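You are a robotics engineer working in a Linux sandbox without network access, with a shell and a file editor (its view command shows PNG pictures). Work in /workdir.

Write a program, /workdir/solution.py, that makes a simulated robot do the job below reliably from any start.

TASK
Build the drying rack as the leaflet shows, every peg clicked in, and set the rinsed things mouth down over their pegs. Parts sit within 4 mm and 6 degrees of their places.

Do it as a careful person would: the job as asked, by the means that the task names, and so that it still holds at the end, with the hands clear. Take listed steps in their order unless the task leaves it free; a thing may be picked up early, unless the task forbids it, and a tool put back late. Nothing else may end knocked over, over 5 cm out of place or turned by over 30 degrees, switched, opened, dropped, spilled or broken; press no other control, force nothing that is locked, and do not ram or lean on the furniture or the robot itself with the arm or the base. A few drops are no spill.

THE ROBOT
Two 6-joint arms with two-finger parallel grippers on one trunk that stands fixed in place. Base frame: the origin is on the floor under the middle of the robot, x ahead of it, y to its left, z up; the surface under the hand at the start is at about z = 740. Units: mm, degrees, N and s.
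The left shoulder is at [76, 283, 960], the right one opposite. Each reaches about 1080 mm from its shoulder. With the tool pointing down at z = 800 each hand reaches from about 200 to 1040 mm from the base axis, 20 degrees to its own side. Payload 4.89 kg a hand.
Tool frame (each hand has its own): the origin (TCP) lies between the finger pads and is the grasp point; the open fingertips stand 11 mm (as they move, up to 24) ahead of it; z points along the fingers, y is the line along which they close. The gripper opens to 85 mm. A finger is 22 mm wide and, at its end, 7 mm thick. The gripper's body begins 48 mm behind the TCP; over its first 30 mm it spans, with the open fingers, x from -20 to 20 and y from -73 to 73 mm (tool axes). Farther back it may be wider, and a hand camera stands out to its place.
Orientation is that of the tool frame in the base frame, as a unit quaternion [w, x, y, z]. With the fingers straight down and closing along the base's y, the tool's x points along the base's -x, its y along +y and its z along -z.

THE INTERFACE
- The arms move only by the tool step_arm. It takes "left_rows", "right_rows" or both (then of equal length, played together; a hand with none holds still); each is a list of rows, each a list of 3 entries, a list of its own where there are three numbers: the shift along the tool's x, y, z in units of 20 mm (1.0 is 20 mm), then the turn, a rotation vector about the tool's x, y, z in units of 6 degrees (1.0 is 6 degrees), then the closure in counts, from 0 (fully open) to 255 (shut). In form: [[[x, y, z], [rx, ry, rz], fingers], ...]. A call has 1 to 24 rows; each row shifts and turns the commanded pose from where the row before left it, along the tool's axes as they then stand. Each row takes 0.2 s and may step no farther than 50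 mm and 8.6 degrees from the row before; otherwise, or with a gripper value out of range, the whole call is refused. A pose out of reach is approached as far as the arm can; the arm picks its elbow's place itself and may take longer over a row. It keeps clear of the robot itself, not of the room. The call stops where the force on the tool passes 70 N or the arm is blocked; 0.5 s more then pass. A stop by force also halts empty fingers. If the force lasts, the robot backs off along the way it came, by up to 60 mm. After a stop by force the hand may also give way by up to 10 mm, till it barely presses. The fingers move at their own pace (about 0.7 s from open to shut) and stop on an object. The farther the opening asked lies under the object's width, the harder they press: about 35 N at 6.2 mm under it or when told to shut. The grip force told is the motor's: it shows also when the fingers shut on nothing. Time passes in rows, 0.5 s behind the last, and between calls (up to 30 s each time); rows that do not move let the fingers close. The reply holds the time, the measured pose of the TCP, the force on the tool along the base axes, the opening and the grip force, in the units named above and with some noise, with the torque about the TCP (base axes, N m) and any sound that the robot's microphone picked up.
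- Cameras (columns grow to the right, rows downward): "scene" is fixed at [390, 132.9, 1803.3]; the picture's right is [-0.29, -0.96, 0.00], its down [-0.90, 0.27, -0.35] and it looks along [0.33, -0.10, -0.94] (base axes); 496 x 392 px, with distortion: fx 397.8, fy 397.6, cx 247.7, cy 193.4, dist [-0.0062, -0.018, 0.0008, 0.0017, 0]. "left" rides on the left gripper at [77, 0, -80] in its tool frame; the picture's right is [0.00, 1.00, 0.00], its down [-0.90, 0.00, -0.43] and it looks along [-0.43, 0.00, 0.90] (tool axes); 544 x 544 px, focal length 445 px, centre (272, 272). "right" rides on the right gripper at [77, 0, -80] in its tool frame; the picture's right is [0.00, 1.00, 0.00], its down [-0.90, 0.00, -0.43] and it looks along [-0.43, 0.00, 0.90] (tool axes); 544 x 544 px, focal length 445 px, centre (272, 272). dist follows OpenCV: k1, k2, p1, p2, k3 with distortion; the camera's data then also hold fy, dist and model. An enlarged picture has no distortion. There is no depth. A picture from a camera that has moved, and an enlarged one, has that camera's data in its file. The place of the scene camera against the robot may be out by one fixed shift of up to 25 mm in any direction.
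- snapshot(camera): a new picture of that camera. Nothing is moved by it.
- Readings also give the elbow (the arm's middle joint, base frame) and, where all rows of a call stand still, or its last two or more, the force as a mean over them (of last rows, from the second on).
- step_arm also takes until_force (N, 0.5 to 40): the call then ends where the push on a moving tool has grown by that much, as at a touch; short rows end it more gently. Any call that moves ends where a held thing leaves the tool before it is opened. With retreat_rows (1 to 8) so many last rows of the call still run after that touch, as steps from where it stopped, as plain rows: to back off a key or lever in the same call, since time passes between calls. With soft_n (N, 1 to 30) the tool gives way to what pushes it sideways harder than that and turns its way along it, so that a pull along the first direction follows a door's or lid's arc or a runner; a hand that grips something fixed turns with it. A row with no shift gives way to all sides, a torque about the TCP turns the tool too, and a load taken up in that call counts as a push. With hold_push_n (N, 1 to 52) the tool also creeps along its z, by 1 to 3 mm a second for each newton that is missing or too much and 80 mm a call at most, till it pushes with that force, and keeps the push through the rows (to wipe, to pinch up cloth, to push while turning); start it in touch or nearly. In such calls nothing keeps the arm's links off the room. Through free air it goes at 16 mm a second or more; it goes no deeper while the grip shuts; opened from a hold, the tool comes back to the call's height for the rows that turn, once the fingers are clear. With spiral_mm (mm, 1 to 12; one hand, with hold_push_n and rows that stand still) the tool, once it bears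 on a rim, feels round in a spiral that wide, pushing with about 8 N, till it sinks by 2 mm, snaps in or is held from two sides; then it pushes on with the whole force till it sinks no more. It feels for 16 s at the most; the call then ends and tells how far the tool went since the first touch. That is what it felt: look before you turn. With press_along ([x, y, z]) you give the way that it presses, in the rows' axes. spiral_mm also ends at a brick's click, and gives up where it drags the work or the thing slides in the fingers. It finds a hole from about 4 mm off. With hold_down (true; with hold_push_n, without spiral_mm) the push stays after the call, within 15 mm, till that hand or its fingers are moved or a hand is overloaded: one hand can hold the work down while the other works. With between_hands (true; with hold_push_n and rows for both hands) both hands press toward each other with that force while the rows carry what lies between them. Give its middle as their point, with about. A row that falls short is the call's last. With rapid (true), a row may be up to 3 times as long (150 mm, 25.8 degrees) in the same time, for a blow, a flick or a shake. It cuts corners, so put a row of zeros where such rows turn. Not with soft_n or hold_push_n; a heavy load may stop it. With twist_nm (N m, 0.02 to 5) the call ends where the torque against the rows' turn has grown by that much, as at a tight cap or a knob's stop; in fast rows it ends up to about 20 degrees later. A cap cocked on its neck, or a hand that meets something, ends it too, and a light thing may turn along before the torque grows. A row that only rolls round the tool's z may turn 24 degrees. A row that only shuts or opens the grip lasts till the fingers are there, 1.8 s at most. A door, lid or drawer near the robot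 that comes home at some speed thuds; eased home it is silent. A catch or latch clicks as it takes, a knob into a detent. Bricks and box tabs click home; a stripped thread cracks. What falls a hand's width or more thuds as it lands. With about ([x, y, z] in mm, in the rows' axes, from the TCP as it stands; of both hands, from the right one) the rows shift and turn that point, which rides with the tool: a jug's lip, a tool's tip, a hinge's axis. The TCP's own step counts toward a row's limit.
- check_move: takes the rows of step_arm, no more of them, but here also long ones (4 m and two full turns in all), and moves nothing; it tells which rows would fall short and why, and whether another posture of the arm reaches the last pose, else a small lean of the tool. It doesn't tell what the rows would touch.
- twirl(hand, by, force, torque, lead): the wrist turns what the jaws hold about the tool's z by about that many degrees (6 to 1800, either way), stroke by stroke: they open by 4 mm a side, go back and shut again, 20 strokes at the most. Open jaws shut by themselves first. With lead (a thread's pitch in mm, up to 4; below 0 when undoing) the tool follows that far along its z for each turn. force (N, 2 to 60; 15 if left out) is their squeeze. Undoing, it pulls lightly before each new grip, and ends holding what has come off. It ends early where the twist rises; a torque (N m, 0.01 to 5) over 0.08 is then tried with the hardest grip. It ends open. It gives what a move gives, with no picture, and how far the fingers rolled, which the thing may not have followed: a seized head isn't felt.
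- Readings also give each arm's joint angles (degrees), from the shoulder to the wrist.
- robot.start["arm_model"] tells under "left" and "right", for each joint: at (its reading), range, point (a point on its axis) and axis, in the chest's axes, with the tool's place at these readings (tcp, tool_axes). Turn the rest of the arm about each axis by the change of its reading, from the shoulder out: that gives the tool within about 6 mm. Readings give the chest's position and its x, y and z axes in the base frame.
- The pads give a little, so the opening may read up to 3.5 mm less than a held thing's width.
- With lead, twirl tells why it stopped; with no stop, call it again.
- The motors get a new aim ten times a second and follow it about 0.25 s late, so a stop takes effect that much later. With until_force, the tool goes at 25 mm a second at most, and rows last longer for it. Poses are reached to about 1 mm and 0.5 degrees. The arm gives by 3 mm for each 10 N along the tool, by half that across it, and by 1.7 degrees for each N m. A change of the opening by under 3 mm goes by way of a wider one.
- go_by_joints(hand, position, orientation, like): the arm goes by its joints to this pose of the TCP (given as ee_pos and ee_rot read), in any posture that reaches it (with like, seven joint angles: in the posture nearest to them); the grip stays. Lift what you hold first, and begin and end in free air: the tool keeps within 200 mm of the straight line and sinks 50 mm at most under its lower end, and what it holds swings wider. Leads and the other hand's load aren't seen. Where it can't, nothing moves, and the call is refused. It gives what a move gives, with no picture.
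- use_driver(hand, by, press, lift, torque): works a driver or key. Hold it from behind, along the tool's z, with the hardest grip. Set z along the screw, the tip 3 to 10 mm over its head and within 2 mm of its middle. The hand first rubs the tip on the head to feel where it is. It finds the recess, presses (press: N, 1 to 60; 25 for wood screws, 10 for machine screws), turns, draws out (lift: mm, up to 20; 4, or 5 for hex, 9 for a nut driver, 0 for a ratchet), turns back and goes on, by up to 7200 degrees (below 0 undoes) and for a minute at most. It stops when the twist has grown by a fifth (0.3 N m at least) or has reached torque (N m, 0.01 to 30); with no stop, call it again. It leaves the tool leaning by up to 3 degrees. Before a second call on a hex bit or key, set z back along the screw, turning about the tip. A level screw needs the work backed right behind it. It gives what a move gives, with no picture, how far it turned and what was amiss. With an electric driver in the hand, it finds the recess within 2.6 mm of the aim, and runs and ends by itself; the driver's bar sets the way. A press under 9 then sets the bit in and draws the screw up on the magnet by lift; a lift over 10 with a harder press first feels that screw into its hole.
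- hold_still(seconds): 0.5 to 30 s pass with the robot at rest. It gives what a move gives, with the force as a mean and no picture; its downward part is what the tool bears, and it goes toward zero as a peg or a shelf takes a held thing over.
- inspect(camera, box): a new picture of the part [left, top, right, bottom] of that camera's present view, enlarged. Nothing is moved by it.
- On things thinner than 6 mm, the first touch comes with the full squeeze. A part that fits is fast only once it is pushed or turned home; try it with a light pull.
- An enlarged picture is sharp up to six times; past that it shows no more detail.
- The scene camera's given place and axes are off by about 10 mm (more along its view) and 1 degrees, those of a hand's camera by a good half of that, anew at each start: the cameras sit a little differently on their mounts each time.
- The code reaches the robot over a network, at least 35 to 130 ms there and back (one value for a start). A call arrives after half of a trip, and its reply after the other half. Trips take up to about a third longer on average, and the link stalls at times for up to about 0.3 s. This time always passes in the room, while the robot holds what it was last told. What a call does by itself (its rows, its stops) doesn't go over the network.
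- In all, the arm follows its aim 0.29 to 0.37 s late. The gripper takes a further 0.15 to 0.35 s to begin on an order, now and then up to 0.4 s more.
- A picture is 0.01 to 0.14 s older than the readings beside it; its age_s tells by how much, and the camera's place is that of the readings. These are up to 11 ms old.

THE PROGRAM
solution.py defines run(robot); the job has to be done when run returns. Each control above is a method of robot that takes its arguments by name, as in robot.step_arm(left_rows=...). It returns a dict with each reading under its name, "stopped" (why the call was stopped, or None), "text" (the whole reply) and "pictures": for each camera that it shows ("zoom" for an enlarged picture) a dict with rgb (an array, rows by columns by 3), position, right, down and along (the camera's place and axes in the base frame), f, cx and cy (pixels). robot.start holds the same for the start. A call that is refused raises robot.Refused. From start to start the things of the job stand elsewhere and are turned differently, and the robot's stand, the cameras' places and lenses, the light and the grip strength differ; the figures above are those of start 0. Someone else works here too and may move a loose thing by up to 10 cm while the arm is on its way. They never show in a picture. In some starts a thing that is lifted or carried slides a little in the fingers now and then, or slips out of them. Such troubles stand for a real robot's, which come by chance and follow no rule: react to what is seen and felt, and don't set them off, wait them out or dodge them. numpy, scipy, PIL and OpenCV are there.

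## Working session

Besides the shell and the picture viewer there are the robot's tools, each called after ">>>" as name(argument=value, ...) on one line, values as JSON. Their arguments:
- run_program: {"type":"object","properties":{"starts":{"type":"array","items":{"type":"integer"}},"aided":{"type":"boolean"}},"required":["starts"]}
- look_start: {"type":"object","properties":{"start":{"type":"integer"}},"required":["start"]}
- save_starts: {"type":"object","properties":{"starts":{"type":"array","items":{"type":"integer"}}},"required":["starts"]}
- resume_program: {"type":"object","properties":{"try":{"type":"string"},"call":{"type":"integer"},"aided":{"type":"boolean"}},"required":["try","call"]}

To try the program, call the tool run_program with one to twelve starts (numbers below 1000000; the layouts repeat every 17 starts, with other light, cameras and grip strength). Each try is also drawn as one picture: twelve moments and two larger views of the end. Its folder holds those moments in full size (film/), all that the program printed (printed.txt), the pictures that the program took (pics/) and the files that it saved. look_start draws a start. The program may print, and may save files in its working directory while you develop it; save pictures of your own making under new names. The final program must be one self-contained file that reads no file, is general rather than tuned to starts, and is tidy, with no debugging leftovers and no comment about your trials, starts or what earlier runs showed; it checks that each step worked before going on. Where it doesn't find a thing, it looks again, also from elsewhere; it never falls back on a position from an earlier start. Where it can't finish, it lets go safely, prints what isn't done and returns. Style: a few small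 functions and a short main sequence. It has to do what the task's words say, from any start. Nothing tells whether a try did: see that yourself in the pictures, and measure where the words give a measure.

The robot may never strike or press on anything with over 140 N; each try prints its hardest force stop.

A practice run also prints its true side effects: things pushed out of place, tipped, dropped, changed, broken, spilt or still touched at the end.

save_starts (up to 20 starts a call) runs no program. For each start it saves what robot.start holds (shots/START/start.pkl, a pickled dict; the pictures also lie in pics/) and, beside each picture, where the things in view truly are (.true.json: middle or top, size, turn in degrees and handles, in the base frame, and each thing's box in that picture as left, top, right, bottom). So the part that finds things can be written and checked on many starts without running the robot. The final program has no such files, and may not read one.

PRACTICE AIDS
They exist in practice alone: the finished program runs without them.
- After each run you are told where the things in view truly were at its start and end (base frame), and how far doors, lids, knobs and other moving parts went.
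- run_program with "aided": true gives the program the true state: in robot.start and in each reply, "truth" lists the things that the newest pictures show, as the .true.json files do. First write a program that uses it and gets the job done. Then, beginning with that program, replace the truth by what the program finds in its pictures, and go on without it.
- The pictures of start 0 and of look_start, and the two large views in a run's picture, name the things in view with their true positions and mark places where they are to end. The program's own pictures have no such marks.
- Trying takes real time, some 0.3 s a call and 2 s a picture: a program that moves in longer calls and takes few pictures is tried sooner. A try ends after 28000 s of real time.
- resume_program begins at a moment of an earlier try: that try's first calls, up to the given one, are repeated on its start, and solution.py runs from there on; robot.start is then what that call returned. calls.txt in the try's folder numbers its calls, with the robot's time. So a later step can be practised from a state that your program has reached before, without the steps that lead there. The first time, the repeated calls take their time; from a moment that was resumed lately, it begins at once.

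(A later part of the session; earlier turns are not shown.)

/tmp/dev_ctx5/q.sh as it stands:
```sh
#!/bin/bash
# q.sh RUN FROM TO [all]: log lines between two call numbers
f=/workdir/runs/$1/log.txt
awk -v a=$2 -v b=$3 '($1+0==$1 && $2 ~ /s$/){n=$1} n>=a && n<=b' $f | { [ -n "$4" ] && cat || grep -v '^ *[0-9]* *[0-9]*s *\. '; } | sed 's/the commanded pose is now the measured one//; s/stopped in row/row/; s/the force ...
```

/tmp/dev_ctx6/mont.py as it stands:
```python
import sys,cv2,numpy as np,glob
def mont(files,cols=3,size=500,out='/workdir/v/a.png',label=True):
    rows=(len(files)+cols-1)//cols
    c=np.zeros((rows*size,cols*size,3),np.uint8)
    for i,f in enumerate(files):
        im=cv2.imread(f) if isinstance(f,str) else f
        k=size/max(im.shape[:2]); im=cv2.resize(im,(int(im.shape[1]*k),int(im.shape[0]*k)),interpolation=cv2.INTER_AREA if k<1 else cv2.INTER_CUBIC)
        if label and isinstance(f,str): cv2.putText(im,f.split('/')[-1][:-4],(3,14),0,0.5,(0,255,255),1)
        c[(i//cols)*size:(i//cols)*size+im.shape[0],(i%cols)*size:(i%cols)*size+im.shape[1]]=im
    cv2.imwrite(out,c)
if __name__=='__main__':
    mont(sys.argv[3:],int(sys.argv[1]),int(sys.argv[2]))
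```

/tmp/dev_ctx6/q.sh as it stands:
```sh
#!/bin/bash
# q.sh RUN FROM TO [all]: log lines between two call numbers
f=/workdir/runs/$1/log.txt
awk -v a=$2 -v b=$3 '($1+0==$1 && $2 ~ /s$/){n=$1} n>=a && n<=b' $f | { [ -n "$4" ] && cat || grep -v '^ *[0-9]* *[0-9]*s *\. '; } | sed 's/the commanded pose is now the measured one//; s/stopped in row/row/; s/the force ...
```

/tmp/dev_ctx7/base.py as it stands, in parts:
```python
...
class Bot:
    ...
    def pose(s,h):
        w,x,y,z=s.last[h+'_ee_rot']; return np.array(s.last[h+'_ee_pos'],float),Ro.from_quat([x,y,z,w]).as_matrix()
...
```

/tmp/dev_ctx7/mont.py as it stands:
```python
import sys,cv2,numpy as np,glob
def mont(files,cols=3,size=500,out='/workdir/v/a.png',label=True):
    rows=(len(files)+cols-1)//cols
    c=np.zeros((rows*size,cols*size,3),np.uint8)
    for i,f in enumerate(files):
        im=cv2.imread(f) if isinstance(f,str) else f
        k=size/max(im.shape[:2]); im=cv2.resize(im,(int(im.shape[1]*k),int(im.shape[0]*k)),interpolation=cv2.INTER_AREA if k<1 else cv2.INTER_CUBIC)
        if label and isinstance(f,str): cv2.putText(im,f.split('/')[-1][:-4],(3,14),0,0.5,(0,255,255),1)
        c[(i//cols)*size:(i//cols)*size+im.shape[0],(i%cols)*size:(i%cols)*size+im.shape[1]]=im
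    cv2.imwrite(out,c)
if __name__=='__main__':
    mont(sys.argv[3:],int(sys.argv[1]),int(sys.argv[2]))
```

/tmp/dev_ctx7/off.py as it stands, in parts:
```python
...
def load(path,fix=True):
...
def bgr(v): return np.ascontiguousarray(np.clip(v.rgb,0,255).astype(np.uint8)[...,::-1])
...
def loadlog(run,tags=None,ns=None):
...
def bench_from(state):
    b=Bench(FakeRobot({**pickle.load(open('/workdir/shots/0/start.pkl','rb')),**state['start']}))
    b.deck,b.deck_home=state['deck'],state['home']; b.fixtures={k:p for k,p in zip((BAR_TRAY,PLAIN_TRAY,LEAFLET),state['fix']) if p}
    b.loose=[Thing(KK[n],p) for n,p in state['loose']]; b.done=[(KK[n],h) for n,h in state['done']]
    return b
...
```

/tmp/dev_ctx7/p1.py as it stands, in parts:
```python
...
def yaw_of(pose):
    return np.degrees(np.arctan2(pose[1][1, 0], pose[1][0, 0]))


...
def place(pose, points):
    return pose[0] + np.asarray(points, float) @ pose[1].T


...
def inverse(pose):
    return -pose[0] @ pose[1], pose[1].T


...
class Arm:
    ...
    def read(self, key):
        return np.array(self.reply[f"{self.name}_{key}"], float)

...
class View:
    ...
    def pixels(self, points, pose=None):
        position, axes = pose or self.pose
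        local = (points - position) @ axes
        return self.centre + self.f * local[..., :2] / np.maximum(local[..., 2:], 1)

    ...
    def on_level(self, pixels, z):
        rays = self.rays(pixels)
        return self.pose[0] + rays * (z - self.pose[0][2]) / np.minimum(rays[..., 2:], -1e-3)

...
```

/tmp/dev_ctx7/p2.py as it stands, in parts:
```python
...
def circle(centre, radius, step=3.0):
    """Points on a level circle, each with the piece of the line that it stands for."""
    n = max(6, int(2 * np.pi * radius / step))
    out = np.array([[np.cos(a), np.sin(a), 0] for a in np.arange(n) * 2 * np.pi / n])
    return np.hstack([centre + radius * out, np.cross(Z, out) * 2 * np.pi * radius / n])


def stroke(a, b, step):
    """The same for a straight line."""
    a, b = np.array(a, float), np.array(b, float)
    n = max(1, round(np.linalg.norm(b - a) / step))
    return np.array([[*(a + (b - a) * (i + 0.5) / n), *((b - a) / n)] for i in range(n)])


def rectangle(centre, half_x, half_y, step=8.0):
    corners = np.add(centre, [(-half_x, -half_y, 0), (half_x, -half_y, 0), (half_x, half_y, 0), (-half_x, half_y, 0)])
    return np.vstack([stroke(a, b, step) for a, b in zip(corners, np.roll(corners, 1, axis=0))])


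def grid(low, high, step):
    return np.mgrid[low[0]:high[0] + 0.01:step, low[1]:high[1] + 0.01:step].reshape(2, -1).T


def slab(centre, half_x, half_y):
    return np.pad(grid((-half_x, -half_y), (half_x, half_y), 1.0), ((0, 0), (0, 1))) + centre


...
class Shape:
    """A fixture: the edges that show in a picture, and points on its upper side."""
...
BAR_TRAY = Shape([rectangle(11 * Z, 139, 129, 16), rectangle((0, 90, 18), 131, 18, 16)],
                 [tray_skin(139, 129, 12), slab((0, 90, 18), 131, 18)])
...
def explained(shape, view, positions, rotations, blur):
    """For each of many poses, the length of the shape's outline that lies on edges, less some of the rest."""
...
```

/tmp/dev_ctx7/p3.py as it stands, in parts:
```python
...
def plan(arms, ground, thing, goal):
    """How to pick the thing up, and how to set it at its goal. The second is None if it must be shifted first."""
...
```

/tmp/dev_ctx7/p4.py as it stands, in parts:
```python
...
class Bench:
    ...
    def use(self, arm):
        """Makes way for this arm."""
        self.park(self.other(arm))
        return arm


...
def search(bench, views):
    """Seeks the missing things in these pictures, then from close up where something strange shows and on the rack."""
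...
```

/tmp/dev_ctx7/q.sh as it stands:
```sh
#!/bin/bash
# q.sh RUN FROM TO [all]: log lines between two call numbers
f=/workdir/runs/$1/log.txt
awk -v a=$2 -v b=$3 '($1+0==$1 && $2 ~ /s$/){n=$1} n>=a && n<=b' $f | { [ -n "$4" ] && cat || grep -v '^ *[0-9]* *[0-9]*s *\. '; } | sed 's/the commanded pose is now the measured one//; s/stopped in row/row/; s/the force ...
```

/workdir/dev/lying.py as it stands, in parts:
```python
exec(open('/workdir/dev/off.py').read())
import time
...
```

```bash
cd /workdir; cat > /tmp/a.py <<'E'
exec(open('/workdir/dev/off.py').read())
V,S=loadlog('033_start78',ns=range(342,620))
print([ (n,v.tag) for n,v in V.items() if v.tag!='survey'])
ims=[]
for n in (344,346,348,407,409,412,535,537,539):
    if n in V:
        v=V[n]; im=(255*(bgr(v)/255.)**.6).astype(np.uint8); cv2.putText(im,str(n),(5,20),0,.7,(0,255,255),2); ims.append(im)
mont(ims,3,520)
E
python3 /tmp/a.py
```

```text
[(342, 'verify'), (344, 'examine'), (346, 'examine'), (348, 'pick'), (407, 'examine'), (409, 'examine'), (412, 'pick'), (471, 'examine'), (473, 'examine'), (476, 'pick'), (535, 'examine'), (537, 'examine'), (539, 'pick'), (598, 'examine'), (600, 'examine'), (603, 'pick')]
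```

View /workdir/v/a.png

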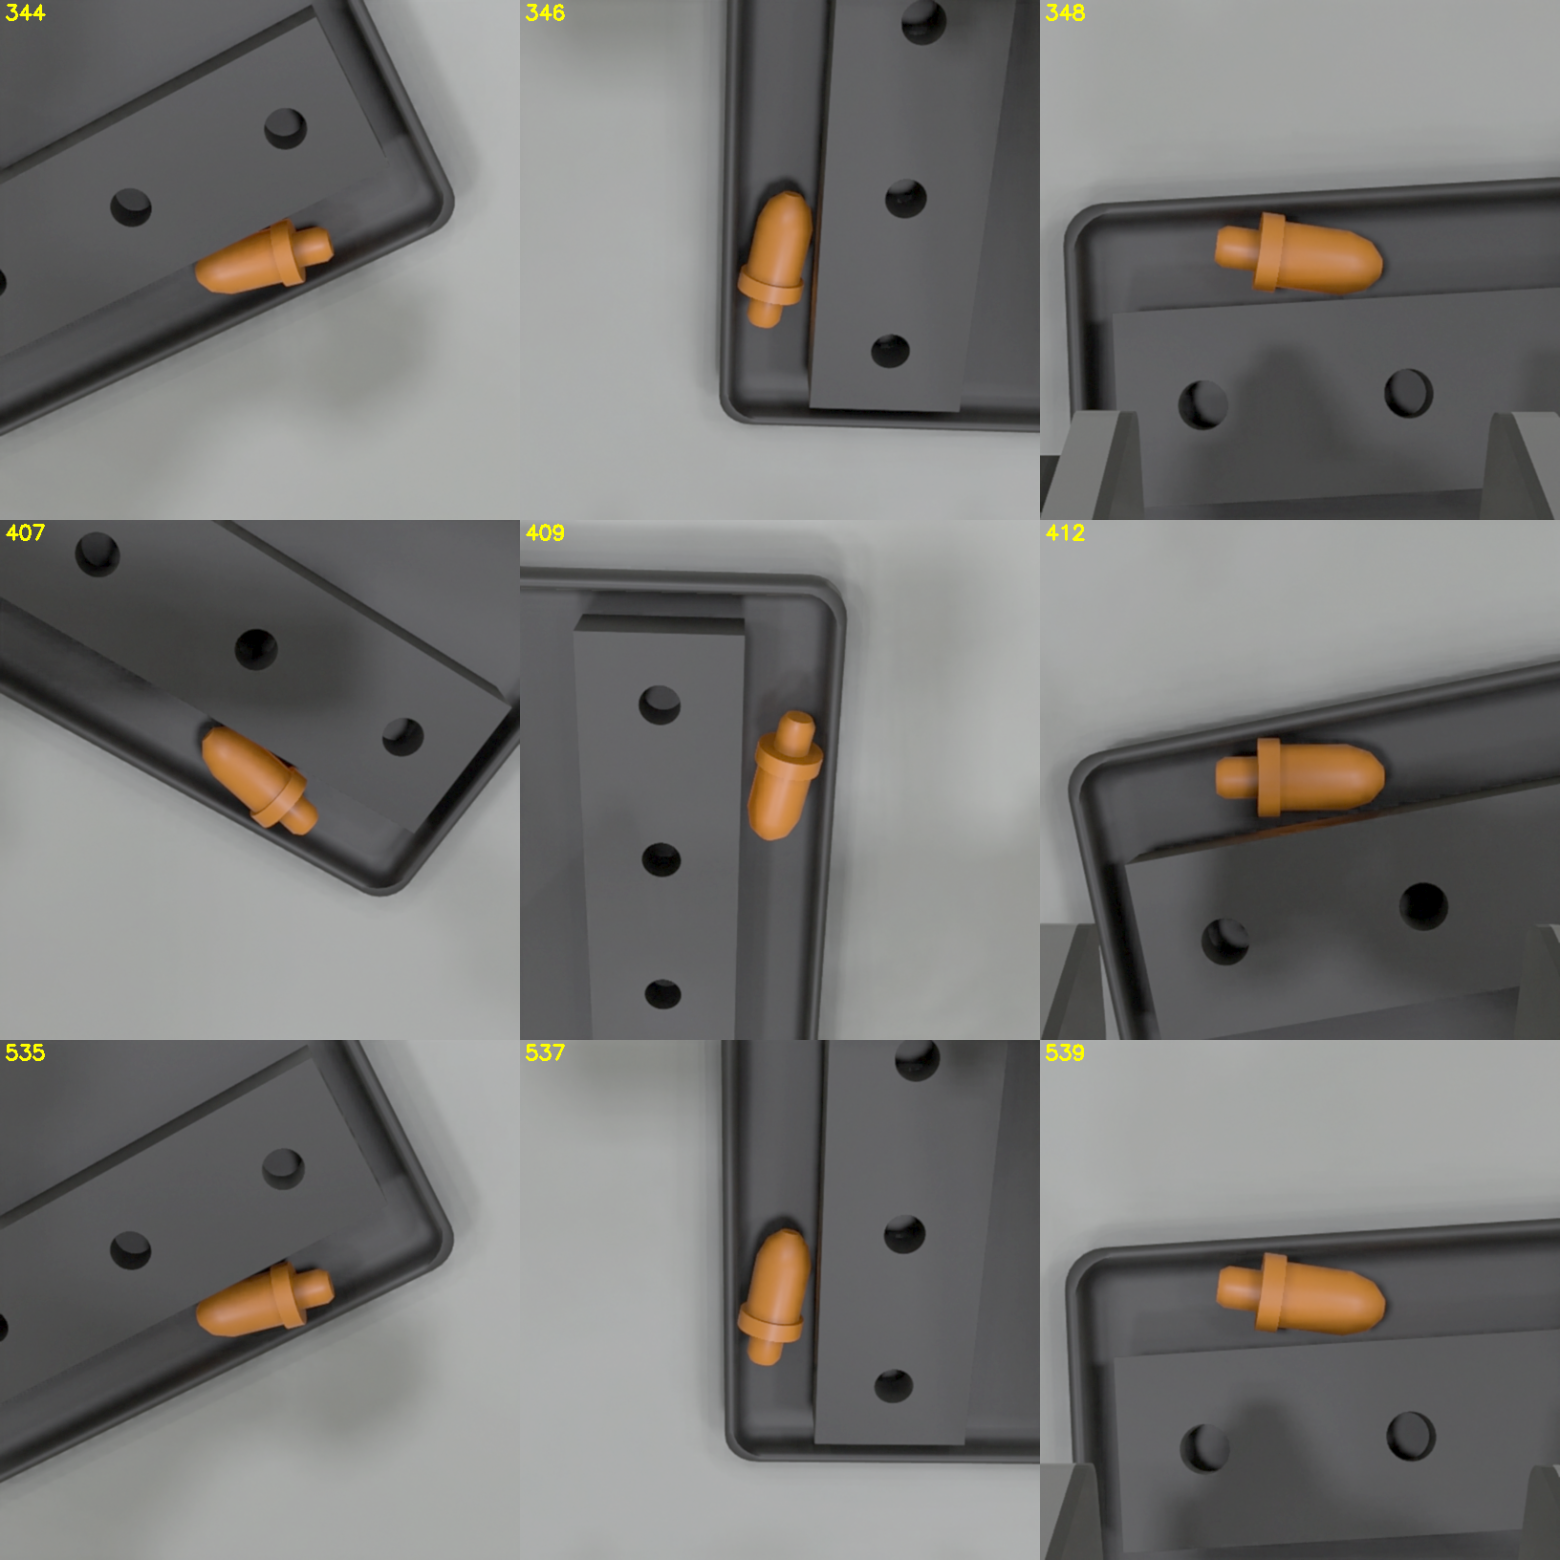

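```bash
cd /workdir; grep -H " = .* w-[0-9]* at .*-> " runs/02[5-9]_*/log.txt runs/03*/log.txt | awk '{split($0,a," w-"); if (a[2]+0>30) print}' | cut -c1-200
```

```text
runs/027_start61/log.txt: 278   490s   = left w-99 at [763.  320.  773.9] tilt 25 gap 37 cost 28 -> None cpu 4.8
runs/029_start66/log.txt: 753  1378s   = right w-41 at [631.8   4.2 797.5] tilt 31 gap 43.5 cost 14 -> None cpu 1.7
runs/029_start67/log.txt: 825  1448s   = right w-41 at [ 504.  -117.1  773.9] tilt 24 gap 38.5 cost 9 -> None cpu 2.1
runs/029_start68/log.txt: 266   468s   = left w-85 at [764.5  53.6 766.2] tilt 8 gap 17.5 cost 7 -> None cpu 6.1
runs/029_start68/log.txt: 328   584s   = left w-89 at [762.3  53.1 768.2] tilt 6 gap 17.5 cost 11 -> None cpu 5.1
runs/029_start68/log.txt: 390   695s   = right w-94 at [767.   48.3 767.8] tilt 23 gap 17.5 cost 11 -> None cpu 4.6
runs/033_start78/log.txt: 346   613s   = left w-95 at [760.7 321.  774.1] tilt 30 gap 42 cost 28 -> None cpu 6.0
runs/033_start78/log.txt: 409   734s   = left w-101 at [771.6 325.7 773.8] tilt 20 gap 50 cost 24 -> None cpu 4.1
runs/033_start78/log.txt: 473   858s   = left w-101 at [777.1 337.5 773.9] tilt 20 gap 50 cost 24 -> None cpu 5.2
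runs/033_start78/log.txt: 537   983s   = left w-91 at [778.6 352.7 774.1] tilt 30 gap 50 cost 28 -> None cpu 6.3
runs/033_start78/log.txt: 600  1106s   = left w-102 at [791.1 362.5 774.7] tilt 15 gap 50 cost 26 -> None cpu 5.6
```

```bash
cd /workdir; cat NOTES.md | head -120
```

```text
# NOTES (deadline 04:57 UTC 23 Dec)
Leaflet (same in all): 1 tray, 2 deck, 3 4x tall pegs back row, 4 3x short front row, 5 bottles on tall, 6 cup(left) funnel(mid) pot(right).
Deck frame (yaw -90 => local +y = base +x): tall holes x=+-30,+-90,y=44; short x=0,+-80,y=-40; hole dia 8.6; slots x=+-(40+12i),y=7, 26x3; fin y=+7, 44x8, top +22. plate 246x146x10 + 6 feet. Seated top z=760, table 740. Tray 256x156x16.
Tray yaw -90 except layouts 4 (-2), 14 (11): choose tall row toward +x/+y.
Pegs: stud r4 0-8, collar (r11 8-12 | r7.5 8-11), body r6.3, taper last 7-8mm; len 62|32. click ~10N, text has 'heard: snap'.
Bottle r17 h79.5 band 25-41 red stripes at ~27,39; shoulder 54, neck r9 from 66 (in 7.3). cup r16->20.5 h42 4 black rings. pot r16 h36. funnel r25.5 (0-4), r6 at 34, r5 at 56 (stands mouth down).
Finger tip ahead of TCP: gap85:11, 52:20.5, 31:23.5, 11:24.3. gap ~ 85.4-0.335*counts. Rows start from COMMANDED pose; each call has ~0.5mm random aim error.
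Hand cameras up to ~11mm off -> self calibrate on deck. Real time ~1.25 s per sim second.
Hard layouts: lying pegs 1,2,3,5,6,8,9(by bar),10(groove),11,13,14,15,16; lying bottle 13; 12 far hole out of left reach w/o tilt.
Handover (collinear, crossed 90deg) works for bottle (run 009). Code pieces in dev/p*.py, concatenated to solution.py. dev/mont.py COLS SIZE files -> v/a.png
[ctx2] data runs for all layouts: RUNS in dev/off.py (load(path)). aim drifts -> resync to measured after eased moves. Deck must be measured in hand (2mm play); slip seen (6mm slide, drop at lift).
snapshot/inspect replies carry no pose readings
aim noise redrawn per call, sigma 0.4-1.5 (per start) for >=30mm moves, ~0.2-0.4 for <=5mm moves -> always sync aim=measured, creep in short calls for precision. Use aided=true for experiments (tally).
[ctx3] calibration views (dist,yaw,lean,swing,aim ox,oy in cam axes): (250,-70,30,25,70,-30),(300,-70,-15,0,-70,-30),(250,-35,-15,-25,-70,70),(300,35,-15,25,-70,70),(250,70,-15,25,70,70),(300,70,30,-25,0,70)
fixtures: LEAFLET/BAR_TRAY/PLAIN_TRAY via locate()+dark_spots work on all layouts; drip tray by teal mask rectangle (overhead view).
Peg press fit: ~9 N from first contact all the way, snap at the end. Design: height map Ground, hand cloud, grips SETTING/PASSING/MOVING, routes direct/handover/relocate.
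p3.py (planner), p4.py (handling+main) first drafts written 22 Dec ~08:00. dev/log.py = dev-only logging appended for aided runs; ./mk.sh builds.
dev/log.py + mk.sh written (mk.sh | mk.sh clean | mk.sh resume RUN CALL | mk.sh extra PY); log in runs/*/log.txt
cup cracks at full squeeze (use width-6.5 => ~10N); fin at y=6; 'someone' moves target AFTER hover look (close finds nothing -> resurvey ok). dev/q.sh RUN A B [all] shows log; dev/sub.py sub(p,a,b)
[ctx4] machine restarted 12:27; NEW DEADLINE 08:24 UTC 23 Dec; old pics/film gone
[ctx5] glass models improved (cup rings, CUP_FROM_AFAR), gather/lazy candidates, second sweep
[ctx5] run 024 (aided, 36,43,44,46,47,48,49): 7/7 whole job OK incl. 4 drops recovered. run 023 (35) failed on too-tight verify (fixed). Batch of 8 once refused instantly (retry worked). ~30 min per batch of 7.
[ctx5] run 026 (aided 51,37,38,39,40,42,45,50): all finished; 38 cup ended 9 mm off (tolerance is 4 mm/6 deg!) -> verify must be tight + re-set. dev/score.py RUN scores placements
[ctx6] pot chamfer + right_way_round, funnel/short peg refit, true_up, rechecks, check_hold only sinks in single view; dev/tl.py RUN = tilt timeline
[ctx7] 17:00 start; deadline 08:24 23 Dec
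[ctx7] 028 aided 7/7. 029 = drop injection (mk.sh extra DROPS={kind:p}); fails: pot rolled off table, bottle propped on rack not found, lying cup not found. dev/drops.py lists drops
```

```bash
cd /workdir; W=200 dev/q.sh 027_start61 272 300 all | head -50; W=200 dev/q.sh 033_start78 600 612 all; cat > /tmp/a.py <<'E'
exec(open('/workdir/dev/off.py').read())
V,S=loadlog('033_start78',ns=range(342,350))
b=bench_from(S[342]); P=b.fixtures[BAR_TRAY]; print(P[0],yaw_of(P))
ims=[]
for n in (344,346,348):
    v=V[n]; im=cv2.resize((255*(bgr(v)/255.)**.5).astype(np.uint8),None,fx=1.3,fy=1.3,interpolation=cv2.INTER_CUBIC)
    def line(a,c,col):
        for q in v.pixels(place(P,stroke(a,c,2)[:,:3])): cv2.circle(im,tuple(((q+.5)*1.3*8-4).round().astype(int).clip(-9999,99999).tolist()),8,col,-1,cv2.LINE_AA,3)
    line((-131,108,18),(131,108,18),(0,0,255)); line((-131,72,18),(131,72,18),(0,0,255)); line((-131,108,4),(131,108,4),(255,0,255))
    line((-139,129,11),(139,129,11),(0,255,0)); line((-139,124.5,12),(139,124.5,12),(255,255,0))
    for s in(-1,1): line((s*131,72,18),(s*131,108,18),(0,0,255)); line((s*139,0,11),(s*139,129,11),(0,255,0))
    ims.append(im)
mont(ims,3,700)
print(place(inverse(P),np.array([765.7,319.9,751.9])))
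E
python3 /tmp/a.py
```

```text
 273   482s     . left 17 {} [610.8 -55.9 891.9] F [-0.1  0.1 -0.3] gap 85.2
 274   482s      rated 0.82 short peg [573.4 -90.9 768.4] tilt 0 err [-0.6  0.1  0.4] ttilt 0
 274   482s      misfit 0.12 [-0.1 -0.2  0.4] 0.0
 274   482s   = short peg [573.6 -90.7 768. ] tilt 0 err [-0.4  0.3  0. ] ttilt 0 cpu 0.6
 274   482s persist install ('short peg', 6)
 274   482s  examine short peg [766.1 319.2 753.9]
 275   486s     . left 12 {} [757.3 341.1 885. ] F [ 0.1 -0.3  0.3] gap 85.2
 277   490s     . left 18 {} [752.1 300.  886. ] F [ 0.3 -0.8  0.1] gap 85.2
 278   490s      rated 1.06 short peg [766.1 319.3 751.2] tilt 94 err [ 0.1 -0.7  0.2] ttilt 95
 278   490s   = short peg [766.1 319.3 751.2] tilt 94 err [ 0.1 -0.7  0.2] ttilt 95 rated 1.06 cpu 1.2
 278   490s  plan 
 278   490s   = left w-99 at [763.  320.  773.9] tilt 25 gap 37 cost 28 -> None cpu 4.8
 278   490s  pick 
 279   502s     . left 21 {} [729.5 328.  846.3] F [ 0.  -0.3  0.2] gap 36.7
 280   502s      rated 1.23 short peg [766.1 319.4 751.3] tilt 94 err [ 0.1 -0.6  0.3] ttilt 95
 280   502s   take short peg [766.1 319.4 751.3] tilt 94 err [ 0.1 -0.6  0.3] ttilt 95
 281   506s      . left 2 {'until_force': 8} [759.7 321.3 782.9] F [ 1.6 -0.1  2.6] gap 36.7
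 282   508s      > left {'until_force': 5} [762.7 320.1 773.5] F [1.  0.7 0.4] gap 36.7 | row 1 (left hand): touch; the commanded pose now lies on the row's line, as far along as the tool got
 283   509s      . left 1 {} [762.7 320.1 773.5] F [ 0.1  0.  -0.7] gap 32.4
 283   509s    = left held [-6.3  0.  21.6] ax [-8.  56.7 -0. ] short peg [766.1 319.4 751.3] tilt 94 err [0.1 0.4 0.3] ttilt 93 gap 32.4 cpu 0.0
 284   510s    . left 4 {} [762.2 318.9 803.5] F [-0.3 -0.3  0.4] gap 32.4
 284   510s  put_down 
 285   516s     . left 24 {} [499.4 110.6 886.6] F [ 0.1 -0.6  0. ] gap 32.4
 286   519s     . left 10 {} [417.5  45.4 793.5] F [-0.3 -0.5 -0.5] gap 32.4
 287   520s     . left 1 {'until_force': 2.5} [417.7  45.3 784.9] F [-0.6 -0.2  0.4] gap 32.4
 288   521s     . left 1 {'until_force': 2.5} [416.6  44.5 776. ] F [-0.1 -0.5  0.9] gap 32.4
 289   522s     > left {'until_force': 2.5} [416.4  45.1 768.6] F [ 0.5 -0.5  0.2] gap 32.4 | row 1 (left hand): touch; the commanded pose now lies on the row's line, as far along as the tool got
 289   522s   let_go 
 290   524s      . left 1 {} [416.4  45.1 768.7] F [-0.2 -0.2  0.3] gap 49.8
 291   525s      . left 2 {} [416.7  46.2 780.7] F [-0.2  0.3  0.3] gap 49.8
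 292   526s      . left 3 {} [421.3  48.7 848.1] F [-0.5  0.2 -0.5] gap 49.8
 292   526s  examine short peg [420.1  40.  747. ]
 293   528s     . left 7 {} [397.3  47.3 879.9] F [ 0.1  0.  -0.1] gap 84.9
 295   533s     . left 18 {} [437.2  57.3 878.7] F [-0.1 -0.1  0.5] gap 84.9
 296   533s      rated 1.22 short peg [420.4  39.6 746.9] tilt 95 err [-0.6 -0.4 -0.1] ttilt 95
 296   533s   = short peg [420.4  39.6 746.9] tilt 95 err [-0.6 -0.4 -0.1] ttilt 95 rated 1.22 cpu 1.2
 296   533s  plan 
 296   533s   = left w15 at [407.1  25.9 768.2] tilt 5 gap 26 cost 0 -> right w18 at [ 574.1 -170.7  790.7] tilt 0 gap 30.5 cost 0 cpu 0.8
 296   533s  pick 
 297   540s     . left 24 {} [412.7  31.9 882.7] F [-0.5  0.3  0.2] gap 26.5
 298   542s     . left 2 {} [411.3  30.1 848.9] F [-0.1  0.1  0.3] gap 26.5
 299   542s      rated 1.33 short peg [420.3  39.6 747. ] tilt 95 err [-0.7 -0.4  0. ] ttilt 95
 299   542s   take short peg [420.3  39.6 747. ] tilt 95 err [-0.7 -0.4  0. ] ttilt 95
 300   545s      . left 2 {'until_force': 8} [408.3  27.4 776. ] F [ 0.1 -1.1  0.9] gap 26.5
 600  1106s      rated 1.01 short peg [788.5 364.6 751.3] tilt 93 err [-0.5 -0.4  0.3] ttilt 95
 600  1106s   = short peg [788.5 364.6 751.3] tilt 93 err [-0.5 -0.4  0.3] ttilt 95 rated 1.01 cpu 1.1
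 600  1106s  plan 
 600  1106s   = left w-102 at [791.1 362.5 774.7] tilt 15 gap 50 cost 26 -> None cpu 5.6
 600  1106s  pick 
 601  1119s     . left 24 {} [776.6 372.2 884.4] F [ 0.5 -0.6  1.5] gap 50.1
 602  1122s     . left 12 {} [770.4 363.8 850.6] F [-0.1  0.4  0. ] gap 50.1
 603  1122s      rated 1.24 short peg [788.8 364.8 753.7] tilt 94 err [-0.2 -0.2  2.7] ttilt 95
 603  1122s   take short peg [788.5 364.8 751.7] tilt 94 err [-0.5 -0.2  0.7] ttilt 95
 604  1126s      . left 2 {'until_force': 8} [789.4 363.3 783.1] F [0.2 0.6 0.9] gap 50.1
 605  1127s      . left 1 {'until_force': 5} [790.4 362.3 774.8] F [ 0.9  0.3 -0.2] gap 50.1
 606  1128s      . left 1 {'until_force': 5} [790.4 362.5 775.1] F [ 1.5 -0.9 -0.4] gap 50.1
 607  1129s      . left 1 {'until_force': 5} [792.  362.3 775.1] F [ 0.   0.7 -0.2] gap 50.1
 608  1130s      . left 1 {'until_force': 5} [790.7 362.1 775.3] F [0.  0.6 0.4] gap 50.1
 609  1131s      . left 1 {} [790.6 362.2 775.3] F [ 0.  -0.6  0. ] gap 32.0
 609  1131s    = left held [-8.9 -0.  22.1] ax [ 0.  57.3 -0. ] short peg [788.3 364.6 751.7] tilt 94 err [ 3.3 -0.4  0.7] ttilt 94 gap 32.0 cpu 0.0
 610  1132s    . left 4 {} [790.2 361.8 804.5] F [-0.6  0.1 -0.1] gap 32.0
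 610  1132s  put_down 
 611  1138s     . left 24 {} [573.6 212.4 890.8] F [ 0.4 -0.1 -0.5] gap 32.0
 612  1142s     . left 18 {} [423.5 108.9 798.7] F [-0.2  0.1  1. ] gap 32.0
[632.72 247.23 740.  ] -99.78826447155228
[-94.22 118.69  11.9 ]
```

View /workdir/v/a.png

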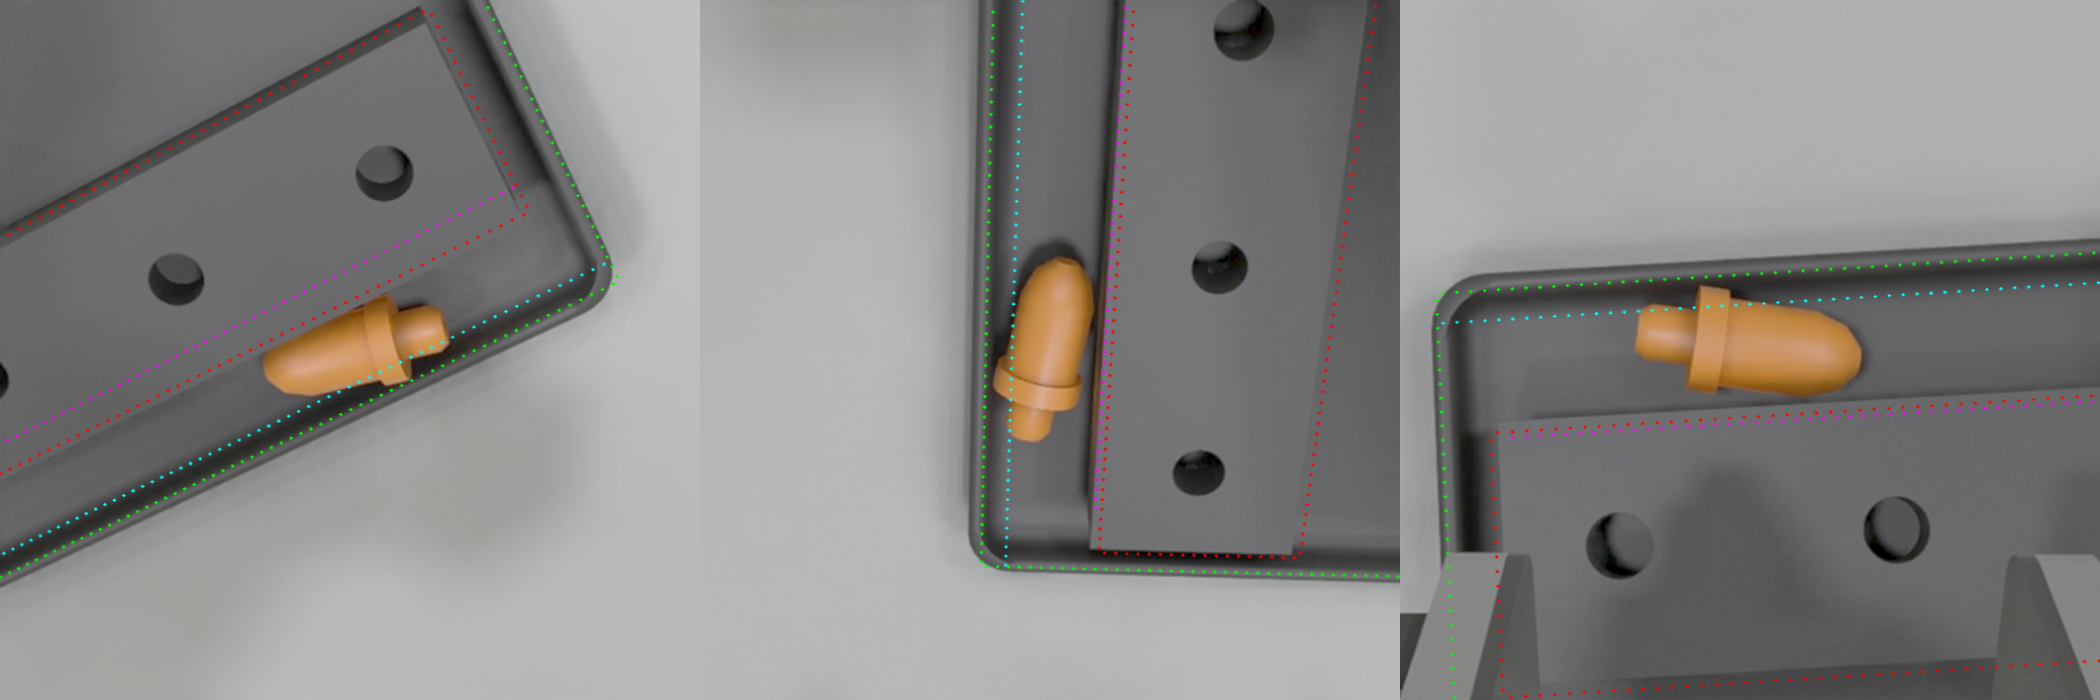

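```bash
cd /workdir; cat > /tmp/a.py <<'E'
exec(open('/workdir/dev/off.py').read())
for run in sorted(glob.glob('/workdir/runs/03[23]_*')+glob.glob('/workdir/runs/02[78]_*')):
    d=pickle.load(open(run+'/log.pkl','rb')); S=d['states']; ks=[k for k in sorted(S) if S[k]['fix'][0] is not None]
    st=S[ks[0]]; T={}
    for v in d['views']:
        if v['n']>ks[0]: break
        for t in v['truth']:
            if t['name']=='job tray': T[t['centre'][2]]=t
    out=[]
    for P,z in zip(st['fix'][:2],(749,746)):
        t=T.get(z)
        if t: out.append(f"{(P[0]-t['centre'])@P[1]} dyaw {(yaw_of(P)-t['yaw']+45)%90-45:.1f} {t['size']}")
    print(run[-11:],' | '.join(out))
print(T)
E
python3 /tmp/a.py
```

```text
027_start52 
027_start53 [ 0.33  1.29 -9.  ] dyaw -0.2 [280.0, 260.0, 18.0] | [ 0.32 -0.71 -6.  ] dyaw -0.6 [230.0, 260.0, 12.0]
027_start56 [-0.88  0.06 -9.  ] dyaw -0.5 [280.0, 260.0, 18.0] | [ 0.61 -0.7  -6.  ] dyaw -0.1 [230.0, 260.0, 12.0]
027_start58 [-0.31 -0.6  -9.  ] dyaw 0.1 [280.0, 260.0, 18.0] | [-0.24 -0.13 -6.  ] dyaw 0.2 [230.0, 260.0, 12.0]
027_start59 
027_start61 [ 0.74 -1.08 -9.  ] dyaw 0.2 [280.0, 260.0, 18.0] | [ 0.54  1.05 -6.  ] dyaw 0.2 [230.0, 260.0, 12.0]
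027_start63 
028_start54 [ 0.26  0.78 -9.  ] dyaw 0.3 [280.0, 260.0, 18.0] | [ 0.06 -1.83 -6.  ] dyaw -0.1 [230.0, 260.0, 12.0]
028_start55 [-0.81 -0.02 -9.  ] dyaw -0.1 [280.0, 260.0, 18.0] | [ 0.89  1.06 -6.  ] dyaw -0.0 [230.0, 260.0, 12.0]
028_start57 [ 0.02  0.16 -9.  ] dyaw 0.2 [280.0, 260.0, 18.0] | [-0.72  0.91 -6.  ] dyaw -0.1 [230.0, 260.0, 12.0]
028_start60 [-0.35 -0.45 -9.  ] dyaw -0.4 [280.0, 260.0, 18.0]
028_start62 
028_start64 
028_start65 [ 0.15  1.74 -9.  ] dyaw -0.0 [280.0, 260.0, 18.0] | [-0.96  1.48 -6.  ] dyaw 0.4 [230.0, 260.0, 12.0]
032_start72 [ 0.28 -0.   -9.  ] dyaw -0.1 [280.0, 260.0, 18.0] | [-0.33  0.28 -6.  ] dyaw -0.0 [230.0, 260.0, 12.0]
032_start73 [ 0.25  0.21 -9.  ] dyaw -0.5 [280.0, 260.0, 18.0] | [-0.86  0.76 -6.  ] dyaw 0.0 [230.0, 260.0, 12.0]
032_start74 
032_start75 [ 0.13 -0.55 -9.  ] dyaw 0.0 [280.0, 260.0, 18.0] | [-1.54  0.37 -6.  ] dyaw 0.0 [230.0, 260.0, 12.0]
032_start76 
032_start77 
032_start81 [-0.34 -1.02 -9.  ] dyaw 0.0 [280.0, 260.0, 18.0] | [ 1.34 -0.21 -6.  ] dyaw -0.1 [230.0, 260.0, 12.0]
033_start78 
033_start79 [-0.02  1.15 -9.  ] dyaw 0.1 [280.0, 260.0, 18.0] | [-0.19 -0.35 -6.  ] dyaw -0.1 [230.0, 260.0, 12.0]
033_start80 [ 0.24  0.15 -9.  ] dyaw 0.4 [280.0, 260.0, 18.0] | [ 0.12 -0.8  -6.  ] dyaw 0.0 [230.0, 260.0, 12.0]
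033_start82 [ 1.15  0.4  -9.  ] dyaw 0.1 [280.0, 260.0, 18.0] | [-0.42  1.05 -6.  ] dyaw 0.4 [230.0, 260.0, 12.0]
033_start83 
033_start84 [ 0.61  0.95 -9.  ] dyaw 0.0 [280.0, 260.0, 18.0] | [ 0.3  -0.94 -6.  ] dyaw -0.1 [230.0, 260.0, 12.0]
{749.0: {'name': 'job tray', 'centre': [635.0, 218.0, 749.0], 'size': [280.0, 260.0, 18.0], 'yaw': -102.0, 'tilt': 0, 'foot_top_z': [740.0, 758.0]}, 746.0: {'name': 'job tray', 'centre': [635.0, -363.0, 746.0], 'size': [230.0, 260.0, 12.0], 'yaw': -78.0, 'tilt': 0, 'foot_top_z': [740.0, 752.0]}}
```

```bash
cd /workdir; cat > /tmp/a.py <<'E'
exec(open('/workdir/dev/off.py').read())
V,S=loadlog('033_start78',ns=range(342,350))
b=bench_from(S[342]); P=b.fixtures[BAR_TRAY]
for v in V.values(): print([t for t in v.truth if t['name']=='job tray'])
import matplotlib; matplotlib.use('Agg'); import matplotlib.pyplot as plt
fig,ax=plt.subplots(4,1,figsize=(16,13))
for k,z in enumerate((18,12,4)):
  for n in (344,346,348):
    v=V[n]; ys=np.arange(60,140,.1)
    prof=np.mean([cv2.remap(v.gray,*np.float32(v.pixels(place(P,np.column_stack([0*ys+x,ys,0*ys+z])))).T[:,None],cv2.INTER_LINEAR)[0] for x in np.arange(-72,-66,.5)],axis=0)
    ax[k].plot(ys,np.log(prof+1),label=str(n))
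  ax[k].set_title(f'z={z}'); ax[k].set_xticks(range(60,141,2)); ax[k].grid(); ax[k].legend(); ax[k].set_ylim(1.5,5)
for n in (344,346,348):
    v=V[n]; xs=np.arange(-150,-60,.1)
    prof=np.mean([cv2.remap(v.gray,*np.float32(v.pixels(place(P,np.column_stack([xs,0*xs+y,0*xs+18])))).T[:,None],cv2.INTER_LINEAR)[0] for y in np.arange(90,92,.5)],axis=0)
    ax[3].plot(xs,np.log(prof+1))
ax[3].set_xticks(range(-150,-60,2)); ax[3].grid()
plt.tight_layout(); plt.savefig('/workdir/v/a.png',dpi=90)
for n in (344,346,348): print(place(inverse(P),V[n].pose[0]))
E
python3 /tmp/a.py
```

```text
[]
[]
[]
[]Traceback (most recent call last):
  File "/tmp/a.py", line 5, in <module>
    import matplotlib; matplotlib.use('Agg'); import matplotlib.pyplot as plt
    ^^^^^^^^^^^^^^^^^
ModuleNotFoundError: No module named 'matplotlib'
```

```bash
cd /workdir; cat > /tmp/a.py <<'E'
exec(open('/workdir/dev/off.py').read())
V,S=loadlog('033_start78',ns=range(342,350))
b=bench_from(S[342]); P=b.fixtures[BAR_TRAY]
rows=[]
for z in (18,12):
  row=[]
  for n in (344,346,348):
    v=V[n]; r=.1
    ys,xs=np.meshgrid(np.arange(66,136,r),np.arange(-145,-100,r))
    q=v.pixels(place(P,np.dstack([xs,ys,0*xs+z]))).astype(np.float32)
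    im=cv2.remap((255*np.clip(bgr(v)/160.,0,1)**.5).astype(np.uint8),q[...,0],q[...,1],cv2.INTER_CUBIC)
    for y in range(66,136,2):
        u=int((y-66)/r); cv2.line(im,(u,425 if y%10 else 405),(u,450),(0,0,255))
        if y%10==0: cv2.putText(im,str(y),(u-12,400),0,.5,(0,255,255))
    for x in range(-144,-100,2):
        u=int((x+145)/r); cv2.line(im,(0,u),(12 if x%10 else 30,u),(0,0,255))
    row.append(im)
  rows.append(np.hstack(row))
cv2.imwrite('/workdir/v/a.png',np.vstack(rows))
for n in (344,346,348): print(place(inverse(P),V[n].pose[0]))
E
python3 /tmp/a.py
```

```text
[-135.37   30.98  225.43]
[  1.99 126.38 227.  ]
[-100.14   96.26  209.46]
```

View /workdir/v/a.png

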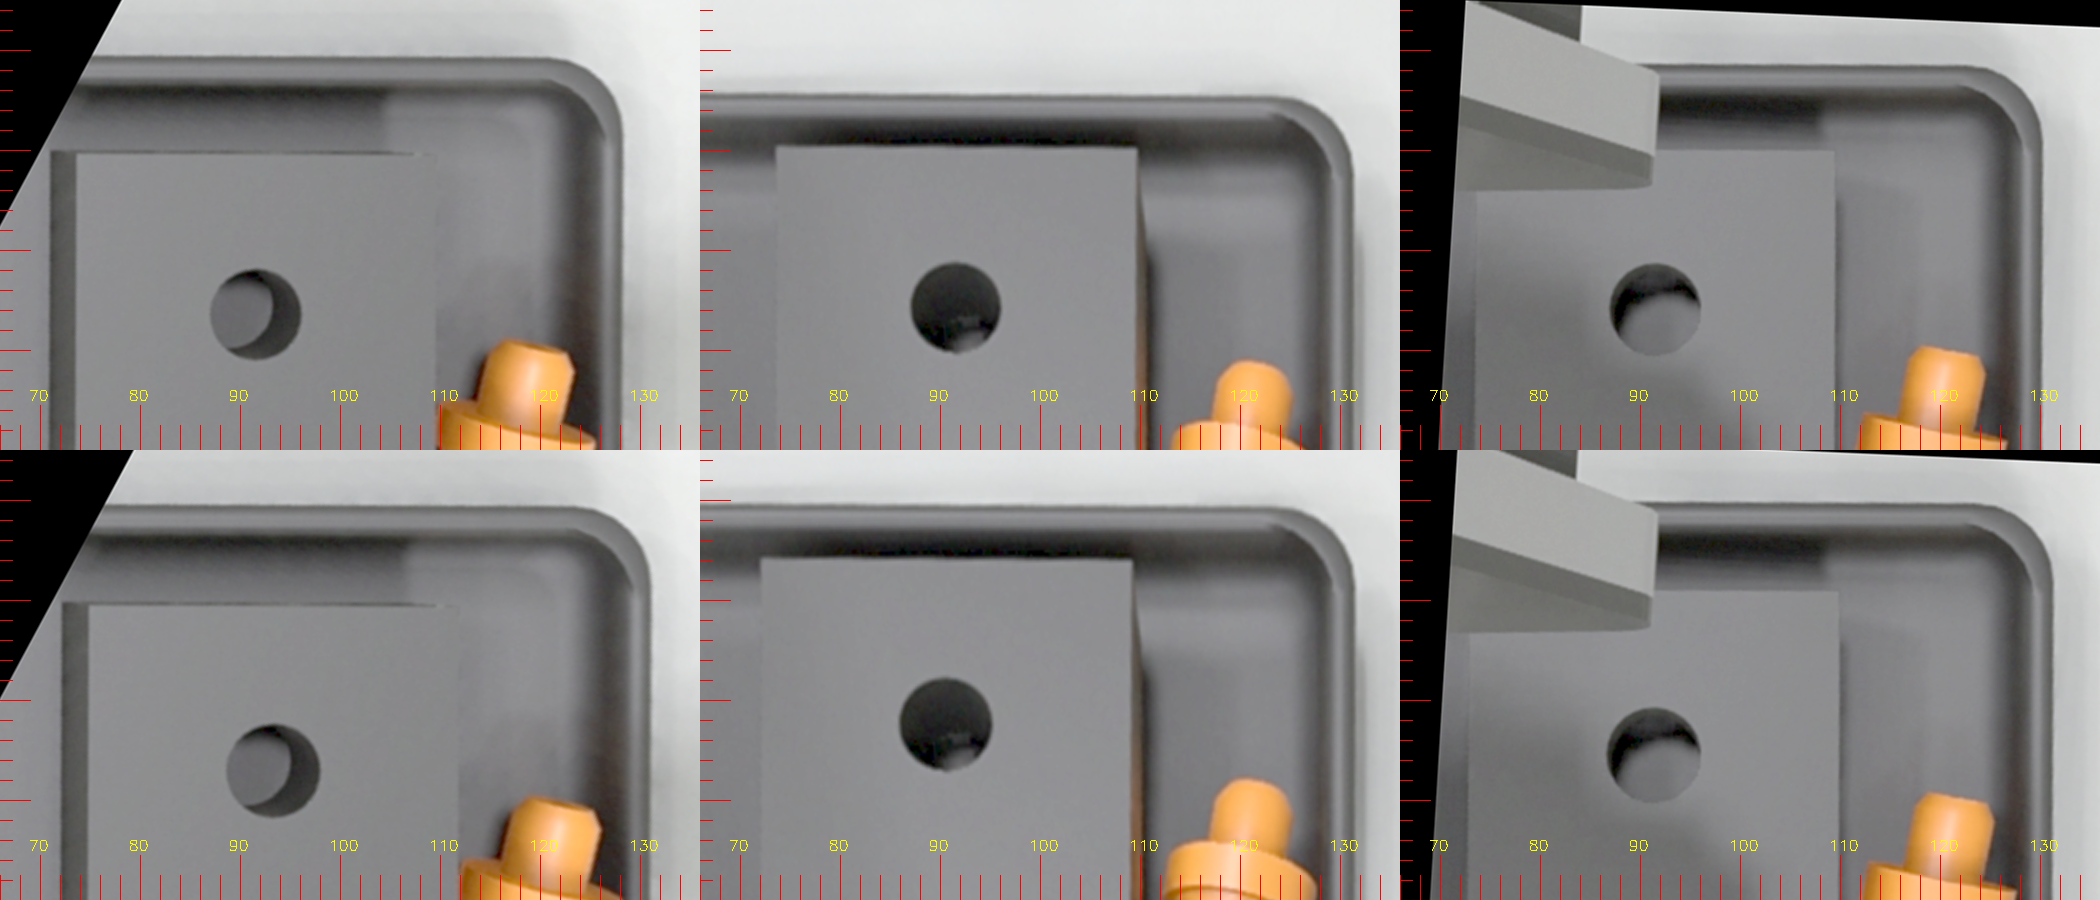

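```bash
cd /workdir
python3 - <<'E'
import re,glob,numpy as np
for f in sorted(glob.glob('/workdir/runs/02[6-9]_*/log.txt')+glob.glob('/workdir/runs/03*/log.txt')):
    L=open(f).read().split('\n'); plan=None
    for i,l in enumerate(L):
        if ' -> ' in l and ' w' in l and ' = ' in l: plan=l
        if re.search(r's +take ',l):
            j=i+1; touch=[]
            while not re.search(r' = .* held|!! take',L[j]) and j<len(L)-1:
                if 'touch' in L[j]: touch.append(L[j])
                j+=1
            if touch: print(f[14:25],l[:60].strip(),'|',len(touch),touch[-1][12:100].strip(),'|',L[j][12:70].strip(),'|',plan[12:70])
E
```

```text
(no output)
```

```bash
cd /workdir; cat > /tmp/a.py <<'E'
exec(open('/workdir/dev/off.py').read())
import time
def tray_skin(half_x, half_y, rim):
    points = slab(4 * Z, half_x, half_y)
    points[(abs(points[:, 0]) > half_x - 3.5) | (abs(points[:, 1]) > half_y - 3.5), 2] = rim
    return points
A=Shape([rectangle(11 * Z, 139.8, 129.8, 8), rectangle((0, 90, 18), 130, 18, 8)],[tray_skin(140,130,12),slab((0,90,18),130,18)])
B=Shape([rectangle(11 * Z, 139.8, 129.8, 16), rectangle((0, 90, 18), 130, 18, 16)],[tray_skin(140,130,12),slab((0,90,18),130,18)])
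steps = np.pad(grid((-3, -3), (3, 3), 0.3), ((0, 0), (0, 1)))
def fit(shape,views,pose,blur=0.45):
    position,rotation=pose
    sc=sum(explained(shape, view, place(pose,steps), np.tile(rotation, (len(steps),1,1)), blur) for view in views)
    s2=sc-(steps**2).sum(axis=1)
    return steps[s2.argmax()][:2], round(float(sc.max()-np.median(sc)))
for run in ('033_start78','032_start77','027_start61','033_start79','032_start81','032_start73'):
    V,S=loadlog(run,tags=('examine',)); ns=sorted(V)
    for a,c in zip(ns[::2],ns[1::2]):
        k=max(k for k in S if k<=a)
        if S[k]['fix'][0] is None or a>620: continue
        P=S[k]['fix'][0]; p=place(inverse(P),V[a].on_level(V[a].centre*0+V[a].size/2,752))
        T=[t for t in V[a].truth+V[c].truth if t['name']=='job tray' and t['centre'][2]==749]
        if max(abs(p[:2])-(140,130))<40:
            print(run,a,p[:2].round(),[fit(s,[V[a],V[c]],P,bl) for s,bl in((A,.45),(A,.25),(B,.45))],T and ((np.array(T[0]['centre'])-P[0])@P[1])[:2])
E
python3 /tmp/a.py
```

```text
033_start78 137 [-170.  138.] [(array([-3. ,  1.2]), 108), (array([-3. ,  1.2]), 115), (array([-2.7, -0.6]), 113)] []
033_start78 232 [ -3. 169.] [(array([ 2.1, -0.6]), 106), (array([ 2.4, -0.6]), 121), (array([ 3. , -0.6]), 102)] []
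033_start78 292 [162. -36.] [(array([-1.8,  0.9]), 80), (array([-1.8,  0.9]), 55), (array([-1.8, -0.6]), 78)] []
033_start78 344 [-93. 119.] [(array([0.3, 1.5]), 168), (array([-3. ,  1.5]), 264), (array([-2.4,  1.5]), 186)] []
033_start78 407 [-103.  122.] [(array([-1.5, -0.9]), 103), (array([-1.5, -0.9]), 100), (array([-1.5,  3. ]), 106)] []
033_start78 471 [-116.  126.] [(array([0.6, 3. ]), 155), (array([0.9, 3. ]), 127), (array([-1.5,  3. ]), 161)] []
033_start78 535 [-128.  130.] [(array([ 0.6, -3. ]), 53), (array([ 0.9, -2.7]), 31), (array([-3. , -2.4]), 84)] []
033_start78 598 [-142.  133.] [(array([-1.8, -0.6]), 37), (array([-1.2, -0.3]), 27), (array([-0.6,  0.6]), 51)] []
032_start77 197 [ 43. 100.] [(array([-3. ,  0.9]), 198), (array([-3. ,  0.6]), 196), (array([0.6, 0.9]), 191)] []
032_start77 300 [-95.  64.] [(array([1.8, 0.9]), 117), (array([1.8, 1.8]), 145), (array([1.8, 0.9]), 128)] []
027_start61 138 [-161.  134.] [(array([1.5, 0.9]), 78), (array([1.5, 0.9]), 113), (array([1.2, 0.9]), 114)] [-0.74  1.08]
027_start61 218 [163. -36.] [(array([-2.1, -2.1]), 90), (array([-2.1, -1.8]), 125), (array([-2.1,  0.9]), 81)] []
027_start61 276 [-92. 118.] [(array([-2.7,  0.6]), 233), (array([-3. ,  0.6]), 292), (array([-1.5,  0.6]), 228)] []
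033_start79 169 [-178.   49.] [(array([ 2.1, -0.6]), 146), (array([ 2.1, -0.9]), 130), (array([ 2.4, -0.6]), 161)] []
033_start79 287 [-152.  135.] [(array([-3. , -2.4]), 79), (array([ 0.3, -0.6]), 61), (array([ 1.2, -0.6]), 87)] []
033_start79 377 [ 93. 166.] [(array([ 0.9, -2.4]), 91), (array([ 1.2, -2.4]), 102), (array([ 0. , -2.4]), 77)] []
032_start81 152 [-161.  168.] [(array([1.8, 0.6]), 95), (array([2.1, 0.9]), 105), (array([1.8, 0.9]), 116)] []
032_start81 208 [-38. 103.] [(array([-0.6,  0.3]), 238), (array([0. , 0.3]), 310), (array([1.8, 0.3]), 247)] []
032_start81 309 [  8. 160.] [(array([-2.4,  0.3]), 98), (array([-1.8,  0.3]), 191), (array([-1.2,  0.3]), 101)] [0.34 1.02]
032_start73 168 [-164.  114.] [(array([-3. ,  0.3]), 106), (array([-3. ,  0.6]), 125), (array([1.2, 0.3]), 101)] []
032_start73 228 [ 99. -31.] [(array([-1.8,  0.6]), 146), (array([-1.8,  0.3]), 185), (array([-2.1,  0.6]), 134)] []
032_start73 252 [88. 12.] [(array([-1.8,  0.9]), 181), (array([0.6, 1.2]), 166), (array([-1.8,  0.6]), 173)] [-0.25 -0.21]
032_start73 279 [155.  14.] [(array([-0.6, -2.7]), 80), (array([-0.6, -2.7]), 108), (array([-1.8, -0.9]), 74)] [-0.25 -0.21]
```

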